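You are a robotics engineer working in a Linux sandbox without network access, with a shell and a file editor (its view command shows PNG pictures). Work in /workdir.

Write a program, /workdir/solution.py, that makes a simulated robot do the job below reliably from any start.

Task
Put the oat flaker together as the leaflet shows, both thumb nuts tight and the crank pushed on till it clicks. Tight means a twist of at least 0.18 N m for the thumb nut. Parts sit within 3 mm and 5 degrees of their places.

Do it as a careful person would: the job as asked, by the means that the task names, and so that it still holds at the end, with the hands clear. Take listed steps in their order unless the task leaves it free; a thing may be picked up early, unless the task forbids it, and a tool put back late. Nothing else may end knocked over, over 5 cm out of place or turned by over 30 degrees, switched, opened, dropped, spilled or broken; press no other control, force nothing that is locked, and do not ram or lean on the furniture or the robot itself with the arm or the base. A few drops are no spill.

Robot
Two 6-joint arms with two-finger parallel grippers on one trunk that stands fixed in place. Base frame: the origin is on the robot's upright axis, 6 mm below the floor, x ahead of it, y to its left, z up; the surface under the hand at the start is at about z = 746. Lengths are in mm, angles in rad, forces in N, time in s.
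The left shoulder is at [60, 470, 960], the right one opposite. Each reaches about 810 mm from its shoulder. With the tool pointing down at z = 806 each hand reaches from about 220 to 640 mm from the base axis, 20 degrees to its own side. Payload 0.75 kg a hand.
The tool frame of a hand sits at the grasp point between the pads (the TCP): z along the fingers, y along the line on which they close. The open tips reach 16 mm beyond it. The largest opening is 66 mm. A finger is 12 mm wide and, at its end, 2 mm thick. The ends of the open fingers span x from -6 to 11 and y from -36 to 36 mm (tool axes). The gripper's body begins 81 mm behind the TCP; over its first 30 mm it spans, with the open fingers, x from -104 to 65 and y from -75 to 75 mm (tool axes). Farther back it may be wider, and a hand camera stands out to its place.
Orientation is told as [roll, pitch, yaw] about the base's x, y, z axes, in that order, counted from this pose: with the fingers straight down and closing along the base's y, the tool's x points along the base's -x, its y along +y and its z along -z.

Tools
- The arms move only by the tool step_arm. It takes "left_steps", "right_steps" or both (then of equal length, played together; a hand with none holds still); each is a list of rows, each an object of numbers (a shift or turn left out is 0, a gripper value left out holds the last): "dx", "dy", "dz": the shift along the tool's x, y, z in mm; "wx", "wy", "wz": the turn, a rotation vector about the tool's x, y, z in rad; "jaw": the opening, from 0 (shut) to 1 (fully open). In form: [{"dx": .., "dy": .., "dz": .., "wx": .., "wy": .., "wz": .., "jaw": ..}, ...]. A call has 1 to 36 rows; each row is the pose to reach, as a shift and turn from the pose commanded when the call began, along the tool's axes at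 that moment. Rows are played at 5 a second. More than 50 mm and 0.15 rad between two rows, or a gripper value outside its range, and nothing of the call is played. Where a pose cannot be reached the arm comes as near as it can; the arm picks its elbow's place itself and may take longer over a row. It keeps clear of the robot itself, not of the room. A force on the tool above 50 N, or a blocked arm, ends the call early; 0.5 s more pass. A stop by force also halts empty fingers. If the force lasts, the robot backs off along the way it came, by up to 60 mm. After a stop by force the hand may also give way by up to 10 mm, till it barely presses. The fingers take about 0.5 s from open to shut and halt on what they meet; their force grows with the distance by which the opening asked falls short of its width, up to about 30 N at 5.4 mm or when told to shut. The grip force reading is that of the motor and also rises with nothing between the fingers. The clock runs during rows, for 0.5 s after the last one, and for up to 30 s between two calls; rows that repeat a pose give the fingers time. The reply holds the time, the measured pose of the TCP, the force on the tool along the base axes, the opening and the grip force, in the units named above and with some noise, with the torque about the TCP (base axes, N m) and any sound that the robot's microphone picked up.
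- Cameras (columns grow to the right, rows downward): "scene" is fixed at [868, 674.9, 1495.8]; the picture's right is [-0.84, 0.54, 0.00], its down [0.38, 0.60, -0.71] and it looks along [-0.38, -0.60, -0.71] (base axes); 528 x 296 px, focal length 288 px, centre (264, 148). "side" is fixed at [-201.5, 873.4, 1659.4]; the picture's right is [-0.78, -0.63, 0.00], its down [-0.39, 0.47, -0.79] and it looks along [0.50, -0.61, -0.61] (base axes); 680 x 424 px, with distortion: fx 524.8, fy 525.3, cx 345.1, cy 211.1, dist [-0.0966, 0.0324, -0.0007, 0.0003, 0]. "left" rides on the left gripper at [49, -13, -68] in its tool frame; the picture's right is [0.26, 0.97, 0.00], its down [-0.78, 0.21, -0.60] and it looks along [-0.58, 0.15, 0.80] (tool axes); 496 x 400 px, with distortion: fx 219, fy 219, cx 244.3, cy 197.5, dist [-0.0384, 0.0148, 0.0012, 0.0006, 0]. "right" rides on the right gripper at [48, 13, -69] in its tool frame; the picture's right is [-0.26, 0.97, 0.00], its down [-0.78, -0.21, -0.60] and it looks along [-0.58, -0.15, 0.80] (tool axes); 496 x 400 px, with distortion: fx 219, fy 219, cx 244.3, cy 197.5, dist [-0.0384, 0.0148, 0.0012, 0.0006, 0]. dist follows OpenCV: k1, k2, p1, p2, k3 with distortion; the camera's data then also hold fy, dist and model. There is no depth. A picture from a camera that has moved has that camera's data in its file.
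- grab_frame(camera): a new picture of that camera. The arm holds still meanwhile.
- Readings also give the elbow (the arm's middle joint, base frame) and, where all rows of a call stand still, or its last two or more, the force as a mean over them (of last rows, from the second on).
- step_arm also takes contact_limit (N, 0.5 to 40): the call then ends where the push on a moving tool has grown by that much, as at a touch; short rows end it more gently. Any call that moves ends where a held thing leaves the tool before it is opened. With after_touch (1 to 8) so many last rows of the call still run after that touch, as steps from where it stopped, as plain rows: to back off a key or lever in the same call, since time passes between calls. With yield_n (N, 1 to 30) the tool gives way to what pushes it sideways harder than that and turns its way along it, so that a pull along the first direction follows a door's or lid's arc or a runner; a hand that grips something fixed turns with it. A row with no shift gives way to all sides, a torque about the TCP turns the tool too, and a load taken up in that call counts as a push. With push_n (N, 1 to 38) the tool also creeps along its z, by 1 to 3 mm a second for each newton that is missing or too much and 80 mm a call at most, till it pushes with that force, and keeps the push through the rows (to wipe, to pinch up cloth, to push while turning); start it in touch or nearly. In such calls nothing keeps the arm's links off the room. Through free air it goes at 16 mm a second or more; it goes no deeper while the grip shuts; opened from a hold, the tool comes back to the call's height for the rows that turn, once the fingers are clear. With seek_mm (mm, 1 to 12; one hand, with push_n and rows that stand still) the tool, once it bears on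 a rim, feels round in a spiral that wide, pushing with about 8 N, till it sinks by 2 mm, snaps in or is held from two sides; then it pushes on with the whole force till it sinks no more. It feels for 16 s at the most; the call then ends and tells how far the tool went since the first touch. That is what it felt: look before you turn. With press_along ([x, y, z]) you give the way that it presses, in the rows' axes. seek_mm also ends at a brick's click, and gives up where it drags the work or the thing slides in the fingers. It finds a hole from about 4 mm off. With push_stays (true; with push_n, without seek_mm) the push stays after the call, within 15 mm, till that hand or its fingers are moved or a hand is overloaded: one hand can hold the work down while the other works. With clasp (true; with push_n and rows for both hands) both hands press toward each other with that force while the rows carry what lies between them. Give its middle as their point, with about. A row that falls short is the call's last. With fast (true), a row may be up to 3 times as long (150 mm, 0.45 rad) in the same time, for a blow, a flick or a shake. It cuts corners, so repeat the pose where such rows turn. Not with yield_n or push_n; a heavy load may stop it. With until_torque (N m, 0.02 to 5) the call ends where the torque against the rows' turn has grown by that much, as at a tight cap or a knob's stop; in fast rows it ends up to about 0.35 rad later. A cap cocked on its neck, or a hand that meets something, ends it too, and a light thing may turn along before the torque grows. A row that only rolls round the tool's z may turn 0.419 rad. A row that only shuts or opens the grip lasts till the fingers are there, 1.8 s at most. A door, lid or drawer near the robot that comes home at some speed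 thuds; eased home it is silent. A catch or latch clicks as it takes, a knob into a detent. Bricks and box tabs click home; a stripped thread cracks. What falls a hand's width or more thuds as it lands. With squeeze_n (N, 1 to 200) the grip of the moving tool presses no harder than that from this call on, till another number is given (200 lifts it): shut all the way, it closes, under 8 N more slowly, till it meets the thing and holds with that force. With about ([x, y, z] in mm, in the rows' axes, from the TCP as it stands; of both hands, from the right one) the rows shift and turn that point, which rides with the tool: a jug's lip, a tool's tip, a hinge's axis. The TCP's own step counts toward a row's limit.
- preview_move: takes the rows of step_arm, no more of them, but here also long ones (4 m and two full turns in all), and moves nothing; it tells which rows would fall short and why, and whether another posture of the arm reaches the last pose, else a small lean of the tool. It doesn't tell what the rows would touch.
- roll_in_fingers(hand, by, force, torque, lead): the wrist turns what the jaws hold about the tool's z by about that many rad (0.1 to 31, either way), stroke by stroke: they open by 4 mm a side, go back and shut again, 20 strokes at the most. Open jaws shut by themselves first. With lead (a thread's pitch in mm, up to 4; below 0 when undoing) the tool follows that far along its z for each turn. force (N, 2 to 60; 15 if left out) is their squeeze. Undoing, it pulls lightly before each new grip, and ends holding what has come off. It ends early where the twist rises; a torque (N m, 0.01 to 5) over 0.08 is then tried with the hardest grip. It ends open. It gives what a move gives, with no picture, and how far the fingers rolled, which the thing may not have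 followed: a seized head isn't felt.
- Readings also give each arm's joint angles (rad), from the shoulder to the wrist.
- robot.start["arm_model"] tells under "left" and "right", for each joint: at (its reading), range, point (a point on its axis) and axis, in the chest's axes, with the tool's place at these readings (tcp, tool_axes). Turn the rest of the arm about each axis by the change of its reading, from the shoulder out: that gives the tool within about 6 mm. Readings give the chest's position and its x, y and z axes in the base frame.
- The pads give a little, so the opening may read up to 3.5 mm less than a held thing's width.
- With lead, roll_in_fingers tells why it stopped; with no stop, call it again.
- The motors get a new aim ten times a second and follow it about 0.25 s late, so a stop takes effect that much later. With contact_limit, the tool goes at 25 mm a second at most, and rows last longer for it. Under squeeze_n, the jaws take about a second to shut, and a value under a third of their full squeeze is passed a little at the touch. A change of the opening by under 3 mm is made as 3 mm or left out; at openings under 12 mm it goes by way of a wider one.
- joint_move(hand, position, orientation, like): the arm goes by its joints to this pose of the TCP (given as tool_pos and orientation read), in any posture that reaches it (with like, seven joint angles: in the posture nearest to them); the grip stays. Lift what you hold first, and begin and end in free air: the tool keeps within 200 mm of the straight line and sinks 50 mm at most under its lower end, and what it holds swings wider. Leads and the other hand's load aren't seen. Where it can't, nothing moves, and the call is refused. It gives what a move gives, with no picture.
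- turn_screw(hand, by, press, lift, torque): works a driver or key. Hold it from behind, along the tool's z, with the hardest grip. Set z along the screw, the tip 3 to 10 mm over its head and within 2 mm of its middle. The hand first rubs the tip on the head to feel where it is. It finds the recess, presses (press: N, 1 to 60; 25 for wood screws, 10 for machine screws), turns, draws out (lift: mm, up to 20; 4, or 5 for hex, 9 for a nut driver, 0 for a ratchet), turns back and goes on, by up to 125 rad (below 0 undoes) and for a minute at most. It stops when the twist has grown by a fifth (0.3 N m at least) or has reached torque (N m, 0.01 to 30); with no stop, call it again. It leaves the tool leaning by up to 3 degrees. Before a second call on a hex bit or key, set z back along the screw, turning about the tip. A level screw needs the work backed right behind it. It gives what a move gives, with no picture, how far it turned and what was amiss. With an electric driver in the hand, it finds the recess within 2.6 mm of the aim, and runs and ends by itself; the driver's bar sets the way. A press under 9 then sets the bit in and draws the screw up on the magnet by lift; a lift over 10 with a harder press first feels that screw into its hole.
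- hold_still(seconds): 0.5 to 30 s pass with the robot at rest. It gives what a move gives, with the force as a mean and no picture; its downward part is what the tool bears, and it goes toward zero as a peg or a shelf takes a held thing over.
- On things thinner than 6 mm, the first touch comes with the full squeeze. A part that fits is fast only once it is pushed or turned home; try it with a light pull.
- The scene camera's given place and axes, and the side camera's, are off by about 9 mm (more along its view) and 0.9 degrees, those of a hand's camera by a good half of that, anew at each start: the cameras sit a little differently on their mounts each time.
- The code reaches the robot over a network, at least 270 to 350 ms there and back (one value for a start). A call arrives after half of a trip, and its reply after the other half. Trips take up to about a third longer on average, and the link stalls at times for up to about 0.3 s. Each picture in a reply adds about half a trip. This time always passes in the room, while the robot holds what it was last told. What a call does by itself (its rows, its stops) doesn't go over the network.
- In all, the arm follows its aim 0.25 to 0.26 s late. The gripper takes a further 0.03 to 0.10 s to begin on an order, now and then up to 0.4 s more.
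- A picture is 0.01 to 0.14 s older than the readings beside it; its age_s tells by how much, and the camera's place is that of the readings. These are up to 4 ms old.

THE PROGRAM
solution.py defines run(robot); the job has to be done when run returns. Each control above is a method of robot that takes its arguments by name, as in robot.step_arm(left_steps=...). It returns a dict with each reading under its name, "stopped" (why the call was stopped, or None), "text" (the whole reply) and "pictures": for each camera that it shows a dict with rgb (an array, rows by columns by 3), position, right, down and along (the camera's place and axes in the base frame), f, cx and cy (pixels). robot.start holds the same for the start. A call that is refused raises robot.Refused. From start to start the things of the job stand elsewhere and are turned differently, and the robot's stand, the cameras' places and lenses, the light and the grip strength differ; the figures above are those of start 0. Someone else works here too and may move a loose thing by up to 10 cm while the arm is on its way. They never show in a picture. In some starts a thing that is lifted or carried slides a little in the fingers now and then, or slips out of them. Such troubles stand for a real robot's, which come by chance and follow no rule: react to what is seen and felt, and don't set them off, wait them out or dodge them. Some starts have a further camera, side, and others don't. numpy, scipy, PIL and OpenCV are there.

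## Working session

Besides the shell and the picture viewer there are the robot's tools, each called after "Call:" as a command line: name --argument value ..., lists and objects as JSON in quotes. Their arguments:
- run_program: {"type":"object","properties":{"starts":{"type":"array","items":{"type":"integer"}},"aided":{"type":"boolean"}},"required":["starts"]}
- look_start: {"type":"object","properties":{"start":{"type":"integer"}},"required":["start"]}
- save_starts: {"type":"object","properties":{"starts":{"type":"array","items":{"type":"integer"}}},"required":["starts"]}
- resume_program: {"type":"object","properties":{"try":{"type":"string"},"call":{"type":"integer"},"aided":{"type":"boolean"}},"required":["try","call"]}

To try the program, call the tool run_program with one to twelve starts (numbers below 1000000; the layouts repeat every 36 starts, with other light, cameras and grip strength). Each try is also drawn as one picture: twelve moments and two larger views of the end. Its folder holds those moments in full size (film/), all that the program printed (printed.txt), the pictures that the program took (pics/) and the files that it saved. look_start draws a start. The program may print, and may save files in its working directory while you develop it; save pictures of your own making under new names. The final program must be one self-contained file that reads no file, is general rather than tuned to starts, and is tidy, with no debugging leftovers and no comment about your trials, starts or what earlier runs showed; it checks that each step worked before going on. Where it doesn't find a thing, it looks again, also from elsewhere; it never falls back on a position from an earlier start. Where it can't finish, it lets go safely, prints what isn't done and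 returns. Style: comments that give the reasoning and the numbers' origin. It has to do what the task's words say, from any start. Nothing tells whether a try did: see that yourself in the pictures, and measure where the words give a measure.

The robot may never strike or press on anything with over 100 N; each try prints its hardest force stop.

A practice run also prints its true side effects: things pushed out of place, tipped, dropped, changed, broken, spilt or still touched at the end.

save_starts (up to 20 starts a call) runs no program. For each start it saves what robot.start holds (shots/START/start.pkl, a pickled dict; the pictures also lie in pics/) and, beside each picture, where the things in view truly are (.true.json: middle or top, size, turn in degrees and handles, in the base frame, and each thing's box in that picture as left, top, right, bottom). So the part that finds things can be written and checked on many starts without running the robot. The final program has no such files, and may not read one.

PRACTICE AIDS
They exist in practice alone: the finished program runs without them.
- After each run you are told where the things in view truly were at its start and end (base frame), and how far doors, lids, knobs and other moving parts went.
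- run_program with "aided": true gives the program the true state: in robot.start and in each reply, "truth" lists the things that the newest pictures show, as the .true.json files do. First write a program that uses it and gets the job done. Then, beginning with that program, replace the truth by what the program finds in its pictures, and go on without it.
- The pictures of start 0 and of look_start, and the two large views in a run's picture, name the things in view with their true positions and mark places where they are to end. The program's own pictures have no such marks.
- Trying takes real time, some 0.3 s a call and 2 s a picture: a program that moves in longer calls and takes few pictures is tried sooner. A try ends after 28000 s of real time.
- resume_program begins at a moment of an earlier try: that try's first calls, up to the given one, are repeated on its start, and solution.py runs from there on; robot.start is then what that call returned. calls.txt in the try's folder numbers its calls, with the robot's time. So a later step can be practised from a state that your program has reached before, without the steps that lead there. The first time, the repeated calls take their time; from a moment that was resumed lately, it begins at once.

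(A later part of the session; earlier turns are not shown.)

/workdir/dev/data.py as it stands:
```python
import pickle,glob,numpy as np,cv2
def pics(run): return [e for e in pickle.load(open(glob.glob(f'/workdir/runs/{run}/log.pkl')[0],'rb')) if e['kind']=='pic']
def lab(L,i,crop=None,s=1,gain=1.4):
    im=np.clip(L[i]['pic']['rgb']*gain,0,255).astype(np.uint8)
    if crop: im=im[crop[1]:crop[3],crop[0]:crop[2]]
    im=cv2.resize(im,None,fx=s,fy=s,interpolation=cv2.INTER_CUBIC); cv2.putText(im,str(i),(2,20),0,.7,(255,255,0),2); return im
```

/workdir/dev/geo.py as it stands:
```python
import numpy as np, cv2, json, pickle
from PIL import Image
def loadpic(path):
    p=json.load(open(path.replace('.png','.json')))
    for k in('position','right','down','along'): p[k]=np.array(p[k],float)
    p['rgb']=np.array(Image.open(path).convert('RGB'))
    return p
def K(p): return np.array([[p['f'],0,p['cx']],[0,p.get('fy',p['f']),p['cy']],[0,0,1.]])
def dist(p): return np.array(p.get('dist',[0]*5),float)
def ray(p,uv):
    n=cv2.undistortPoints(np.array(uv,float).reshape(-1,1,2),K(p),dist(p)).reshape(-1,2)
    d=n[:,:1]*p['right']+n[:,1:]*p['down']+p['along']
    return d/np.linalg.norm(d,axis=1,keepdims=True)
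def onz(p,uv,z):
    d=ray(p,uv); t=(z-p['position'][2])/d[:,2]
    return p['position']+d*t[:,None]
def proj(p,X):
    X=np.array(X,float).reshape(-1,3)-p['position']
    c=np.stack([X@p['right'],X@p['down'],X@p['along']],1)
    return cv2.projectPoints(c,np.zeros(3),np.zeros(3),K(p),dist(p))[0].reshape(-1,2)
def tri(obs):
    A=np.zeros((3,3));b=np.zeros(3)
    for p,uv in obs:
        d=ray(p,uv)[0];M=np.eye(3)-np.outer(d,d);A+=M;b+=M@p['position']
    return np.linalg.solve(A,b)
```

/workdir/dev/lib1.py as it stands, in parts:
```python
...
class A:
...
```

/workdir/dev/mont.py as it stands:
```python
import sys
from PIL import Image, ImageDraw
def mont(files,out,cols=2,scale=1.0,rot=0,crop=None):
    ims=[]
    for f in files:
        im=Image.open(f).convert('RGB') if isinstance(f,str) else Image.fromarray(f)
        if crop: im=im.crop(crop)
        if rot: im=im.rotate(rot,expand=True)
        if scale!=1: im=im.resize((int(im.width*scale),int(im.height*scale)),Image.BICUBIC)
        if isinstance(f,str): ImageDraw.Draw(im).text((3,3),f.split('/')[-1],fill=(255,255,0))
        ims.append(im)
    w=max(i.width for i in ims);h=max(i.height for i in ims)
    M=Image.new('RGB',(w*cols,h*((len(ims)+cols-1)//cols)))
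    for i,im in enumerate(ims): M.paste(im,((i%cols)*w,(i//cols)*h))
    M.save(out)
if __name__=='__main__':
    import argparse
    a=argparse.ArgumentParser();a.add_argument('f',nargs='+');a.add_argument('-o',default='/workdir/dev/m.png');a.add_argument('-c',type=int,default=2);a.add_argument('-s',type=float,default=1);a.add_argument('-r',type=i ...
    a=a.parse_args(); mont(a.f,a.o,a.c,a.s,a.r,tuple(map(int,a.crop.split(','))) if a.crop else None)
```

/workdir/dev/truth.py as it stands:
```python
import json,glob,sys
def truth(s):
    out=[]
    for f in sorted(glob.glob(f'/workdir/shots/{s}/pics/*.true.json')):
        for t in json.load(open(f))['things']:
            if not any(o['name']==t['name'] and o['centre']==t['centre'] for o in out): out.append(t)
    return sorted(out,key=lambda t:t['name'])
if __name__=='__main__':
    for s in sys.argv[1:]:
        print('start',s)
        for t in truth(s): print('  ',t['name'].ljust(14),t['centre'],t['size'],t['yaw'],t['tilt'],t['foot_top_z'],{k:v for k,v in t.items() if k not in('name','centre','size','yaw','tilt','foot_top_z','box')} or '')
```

View /workdir/dev/m.png

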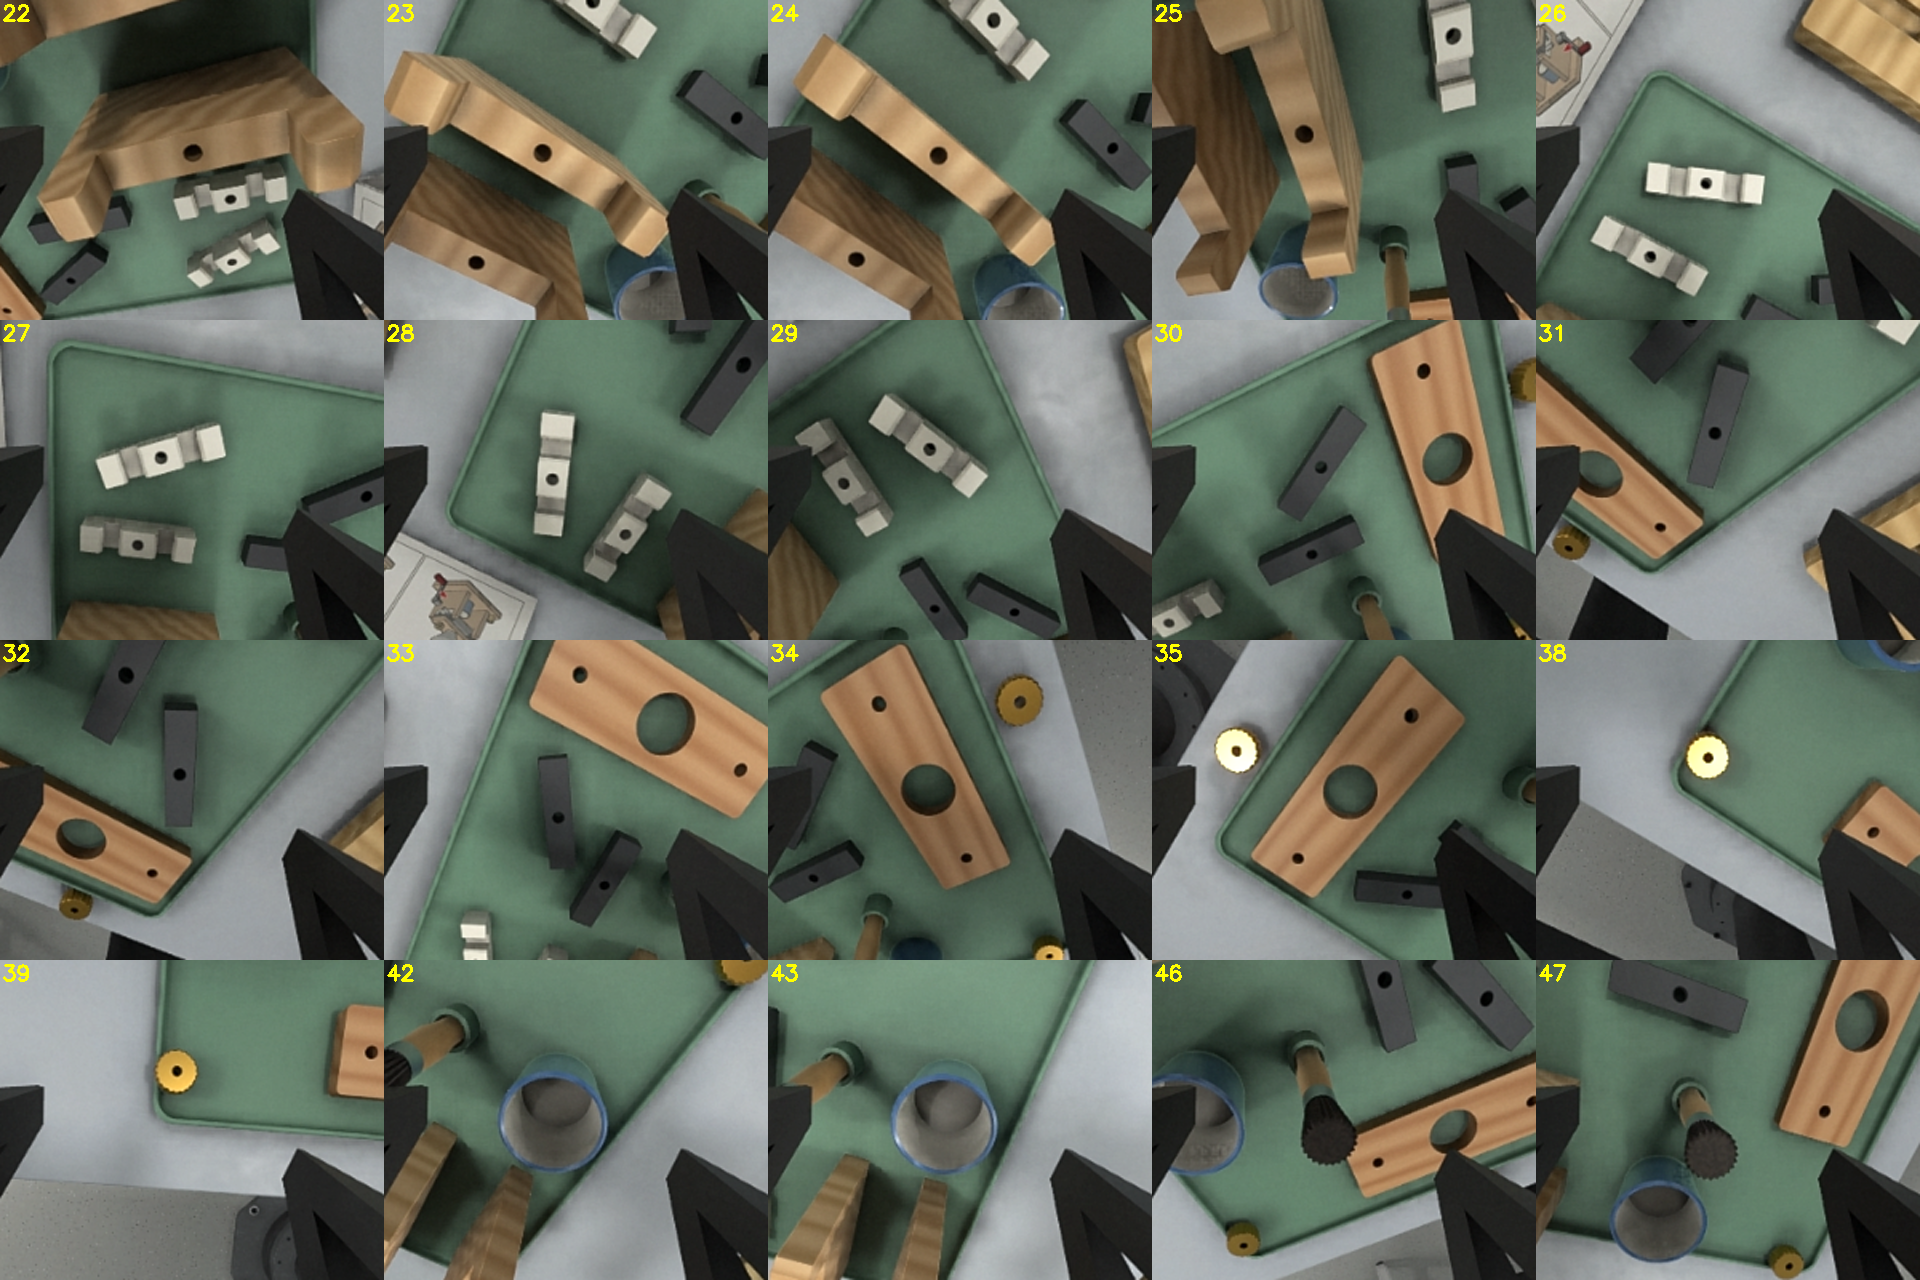

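View /workdir/dev/m2.png

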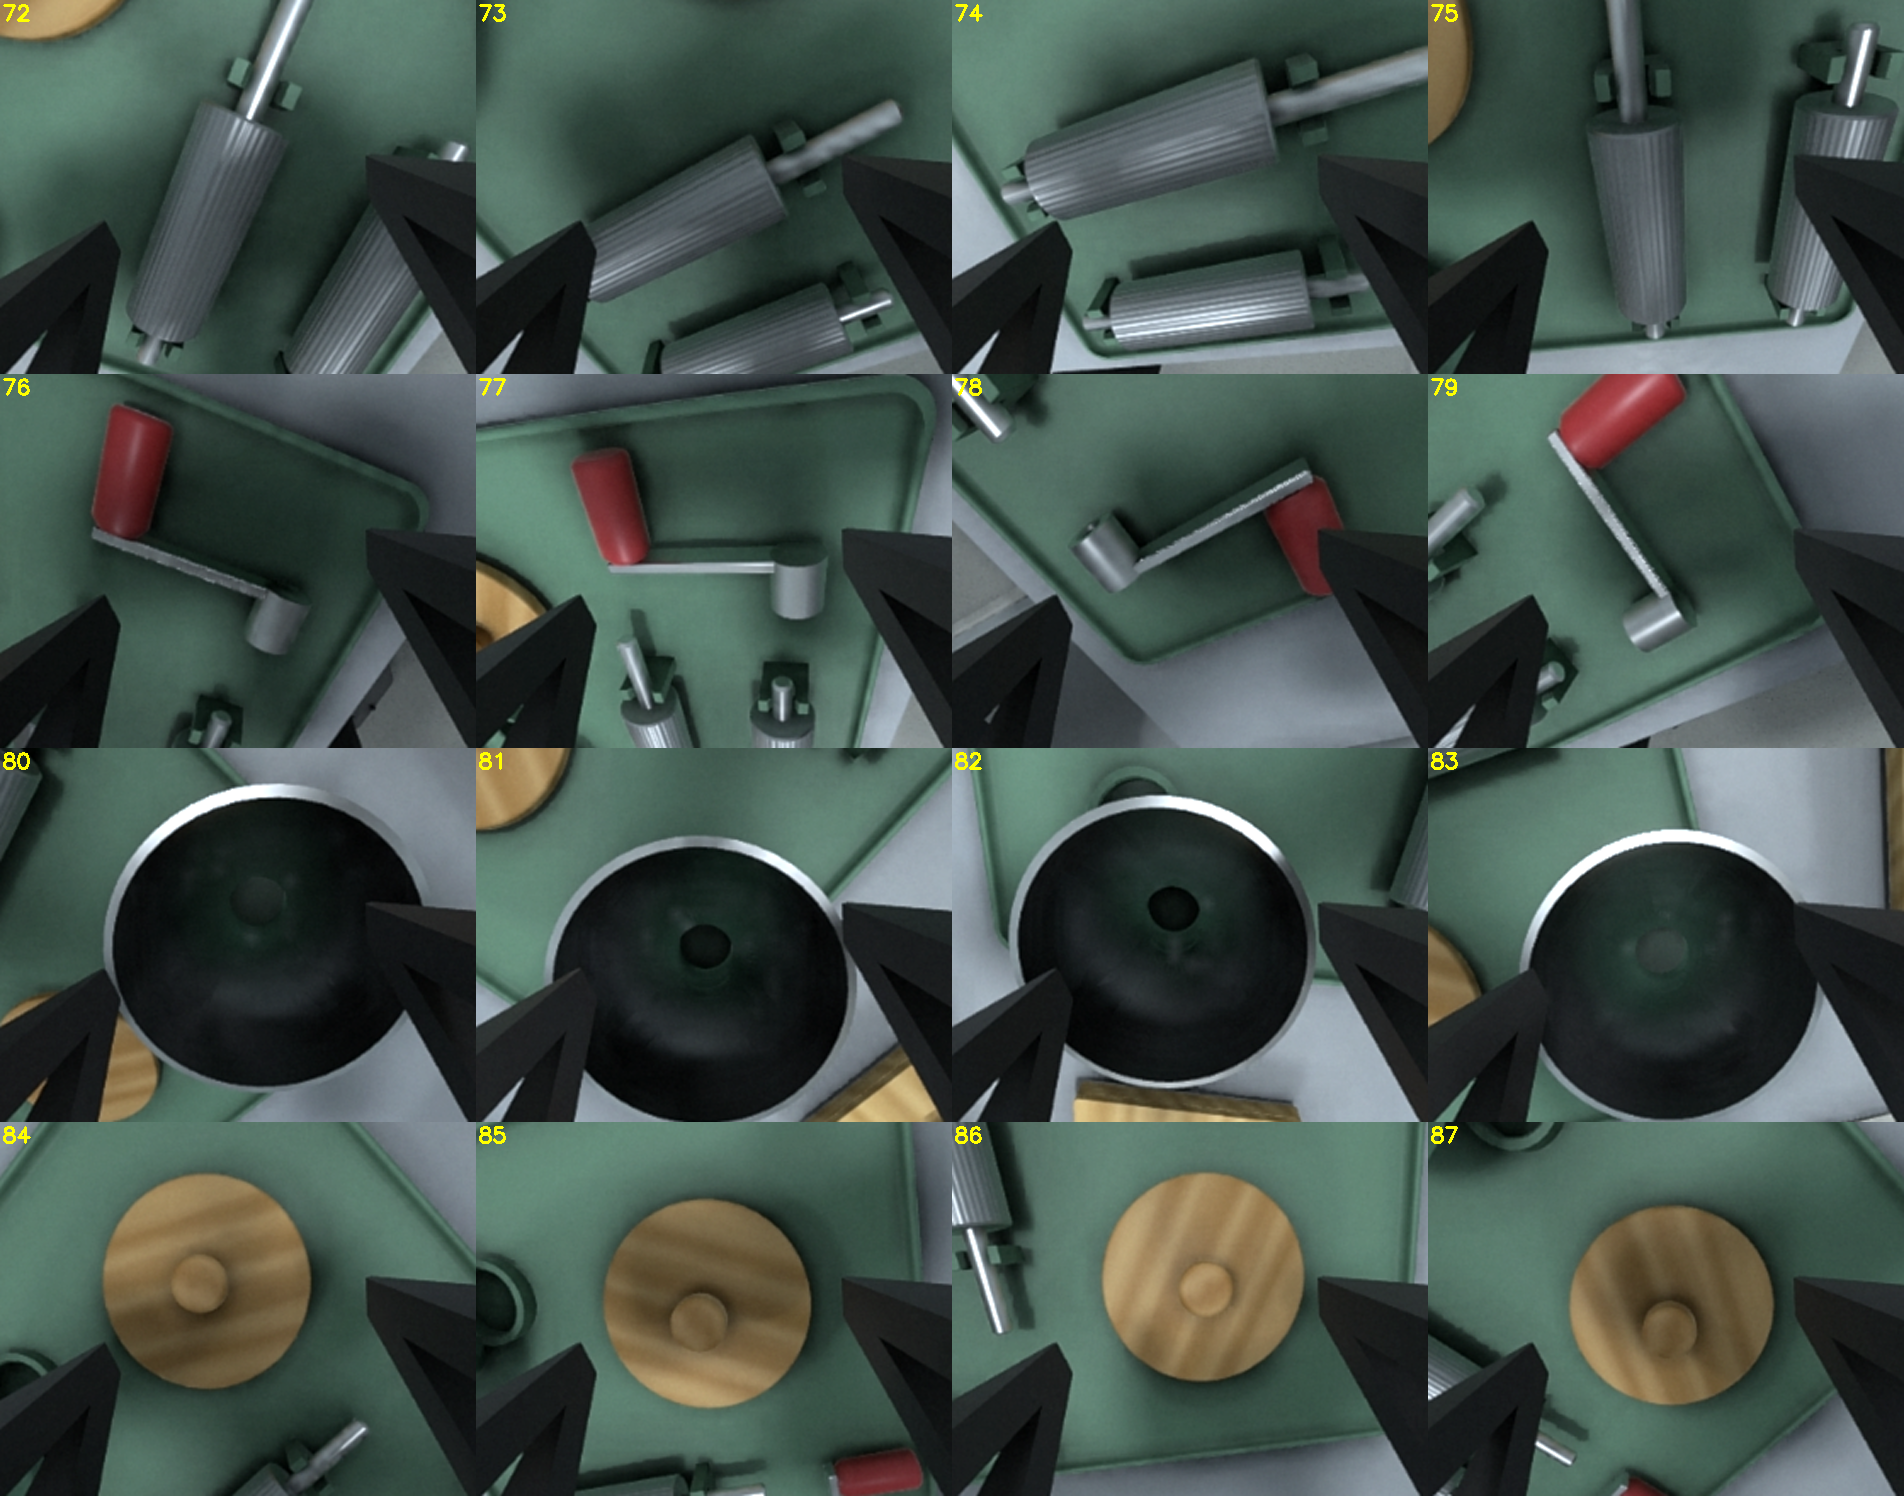

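```bash
cd /workdir; python3 - <<'E'
import sys; sys.path.insert(0,'dev')
from truth import truth
import numpy as np, json
M=[];names=None
for s in range(36):
    T={t['name']:t for t in truth(s)}; names=sorted(T); M.append(np.concatenate([T[n]['size'] for n in names]))
M=np.array(M); sc=M[:,names.index('long roller')*3+2]/154
for it in range(20):
    nom=(M*sc[:,None]).sum(0)/(sc**2).sum(); sc=(M@nom)/(nom@nom); sc*=nom[names.index('long roller')*3+2]/154
print(np.round(sc,3)); print('maxres',np.abs(M-np.outer(sc,nom)).max())
for i,n in enumerate(names):
    lo=((M-.5)/sc[:,None]).max(0)[3*i:3*i+3]; hi=((M+.5)/sc[:,None]).min(0)[3*i:3*i+3]
    print(n,np.round(nom[3*i:3*i+3],2),np.round(lo,2),np.round(hi,2))
json.dump(list(sc),open('dev/scales.json','w'))
# layout in tray frames
from collections import defaultdict
D=defaultdict(list)
for s in range(36):
    T=truth(s); S=[t for t in T if t['name']=='flaker side']; c=np.mean([t['centre'] for t in S],0); a=np.radians(S[0]['yaw']+90)
    R=np.array([[np.cos(a),np.sin(a)],[-np.sin(a),np.cos(a)]])
    S2=[t for t in T if t['name']=='short roller'][0]; c2=np.array(S2['centre']); a2=np.radians(S2['yaw']+180); R2=np.array([[np.cos(a2),np.sin(a2)],[-np.sin(a2),np.cos(a2)]])
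    for t in T:
        if t['name'] in('long roller','crank','hopper','hopper lid','short roller'): D[t['name']].append([*(R2@(t['centre']-c2)[:2]/sc[s]),(t['yaw']-np.degrees(a2)+45)%180-45,t['centre'][2]-S[0]['foot_top_z'][0]])
        else: D[t['name']].append([*(R@(t['centre']-c)[:2]/sc[s]),(t['yaw']-np.degrees(a)+180)%180-90,t['centre'][2]-S[0]['foot_top_z'][0]])
for k,v in D.items():
    v=np.array(v); print(k,'min',np.round(v.min(0)),'med',np.round(np.median(v,0),1),'max',np.round(v.max(0)))
print(np.round(D['top plate']).tolist())
E
```

```text
[0.987 1.008 0.991 0.978 1.02  1.019 0.964 1.019 0.982 1.006 0.968 0.984
 0.994 1.028 0.962 0.964 0.959 1.032 1.038 1.011 1.014 0.966 1.026 0.978
 1.032 1.014 1.033 1.022 1.013 1.028 0.987 1.024 1.001 0.963 0.978 1.014]
maxres 0.6234037412134832
bearing block [17.47 70.35 19.41] [17.31 70.25 19.25] [17.36 70.4  19.29]
bearing clamp [17.47 70.35 15.5 ] [17.31 70.25 15.38] [17.36 70.4  15.41]
crank [90.73 21.55 63.52] [90.7  21.48 63.52] [90.78 21.62 63.59]
flake cup [53.93 52.6  50.24] [53.8  52.52 50.22] [53.92 52.65 50.28]
flaker brush [ 17.66  17.66 111.62] [ 17.73  17.73 111.62] [ 17.78  17.78 111.6 ]
flaker side [ 17.47 105.92 110.65] [ 17.31 105.9  110.63] [ 17.36 105.94 110.68]
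hopper [93.68 91.26 82.79] [93.69 91.29 82.81] [93.66 91.29 82.82]
hopper lid [96.29 96.29 36.52] [96.28 96.28 36.49] [96.26 96.26 36.57]
long roller [ 32.74  32.74 154.  ] [ 32.71  32.71 153.97] [ 32.75  32.75 154.06]
short roller [ 32.74  32.74 130.95] [ 32.71  32.71 130.93] [ 32.75  32.75 130.91]
thumb nut [25.08 25.08 17.47] [25.04 25.04 17.31] [25.05 25.05 17.36]
top plate [144.42  51.96  13.53] [144.44  51.94  13.42] [144.49  51.98  13.49]
bearing block min [-246. -228.  -90.    4.] med [  10.  -125.1    0.    10. ] max [110. 116.  81.  10.]
bearing clamp min [-270. -223.  -86.    3.] med [ -96.6 -105.     0.     8. ] max [ 15. 111.  85.   8.]
crank min [  28. -136.    0.   10.] med [  29.  -134.8    0.    11. ] max [  43. -127.    5.   11.]
flake cup min [-212.  -12.  -90.   24.] med [-113.    19.3    0.    25. ] max [-98.  47.  88.  28.]
flaker brush min [-116.  -48.    0.   54.] med [-115.6  -46.1    0.    56. ] max [-115.  -45.    0.   58.]
flaker side min [ -1. -29.   0.  53.] med [ 0.   0.   0.  55.5] max [ 1. 29.  0. 58.]
hopper min [160.  -3. -45.  40.] med [201.2  25.5  90.   41.5] max [228.  78. 102.  43.]
hopper lid min [ 161. -133.  -44.   18.] med [ 194.4 -111.    62.5   18. ] max [226. -80. 133.  19.]
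long roller min [ 71. -15.   0.  20.] med [ 72.2 -11.6   0.   21. ] max [ 73. -11.   0.  22.]
short roller min [ 0.  0.  0. 20.] med [ 0.  0.  0. 21.] max [ 0.  0.  0. 22.]
thumb nut min [-283. -261.  -90.    4.] med [-198.9   27.1   19.5    4. ] max [127. 134.  89.  10.]
top plate min [-212. -118.   -7.    6.] med [-199.3 -115.2    0.     7. ] max [-198. -101.    0.    7.]
[[-199.0, -115.0, 0.0, 7.0], [-199.0, -117.0, 0.0, 6.0], [-199.0, -116.0, 0.0, 7.0], [-199.0, -115.0, 0.0, 6.0], [-198.0, -116.0, 0.0, 7.0], [-198.0, -117.0, 0.0, 7.0], [-198.0, -116.0, 0.0, 7.0], [-200.0, -115.0, 0.0, 7.0], [-198.0, -116.0, 0.0, 7.0], [-200.0, -115.0, 0.0, 6.0], [-199.0, -116.0, 0.0, 7.0], [-199.0, -117.0, 0.0, 7.0], [-199.0, -116.0, 0.0, 7.0], [-199.0, -115.0, 0.0, 7.0], [-200.0, -115.0, 0.0, 7.0], [-199.0, -114.0, 0.0, 7.0], [-212.0, -106.0, -1.0, 6.0], [-199.0, -115.0, 0.0, 7.0], [-199.0, -115.0, 0.0, 7.0], [-200.0, -114.0, 0.0, 7.0], [-199.0, -117.0, 0.0, 7.0], [-200.0, -114.0, 0.0, 7.0], [-200.0, -114.0, 0.0, 7.0], [-200.0, -115.0, 0.0, 7.0], [-200.0, -116.0, 0.0, 7.0], [-198.0, -118.0, 0.0, 7.0], [-200.0, -115.0, 0.0, 7.0], [-200.0, -115.0, 0.0, 7.0], [-200.0, -114.0, 0.0, 7.0], [-199.0, -117.0, 0.0, 7.0], [-199.0, -116.0, 0.0, 7.0], [-200.0, -116.0, 0.0, 7.0], [-199.0, -115.0, 0.0, 7.0], [-206.0, -101.0, -7.0, 7.0], [-199.0, -118.0, 0.0, 7.0], [-198.0, -117.0, 0.0, 7.0]]
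```

```bash
cd /workdir
python3 - <<'E'
import sys; sys.path.insert(0,'dev')
from mont import mont
from data import *
from geo import *
L=pics('007_start18')
ims=[]
for i in (14,19):
    p=L[i]['pic']
    Xg,Yg=np.meshgrid(np.arange(610,380,-1/3),np.arange(130,-170,-1/3),indexing='ij')
    uv=proj(p,np.stack([Xg,Yg,Xg*0+748+18],-1)).reshape(*Xg.shape,2).astype(np.float32)
    im=cv2.remap(p['rgb'],uv[...,0],uv[...,1],cv2.INTER_CUBIC); ims.append(np.clip(im*1.3,0,255).astype(np.uint8))
ims+= [lab(L,7,(130,10,380,260),3),lab(L,5,(80,0,380,240),3)]
mont(ims,'dev/m.png',2)
E
```

```text
(no output)
```

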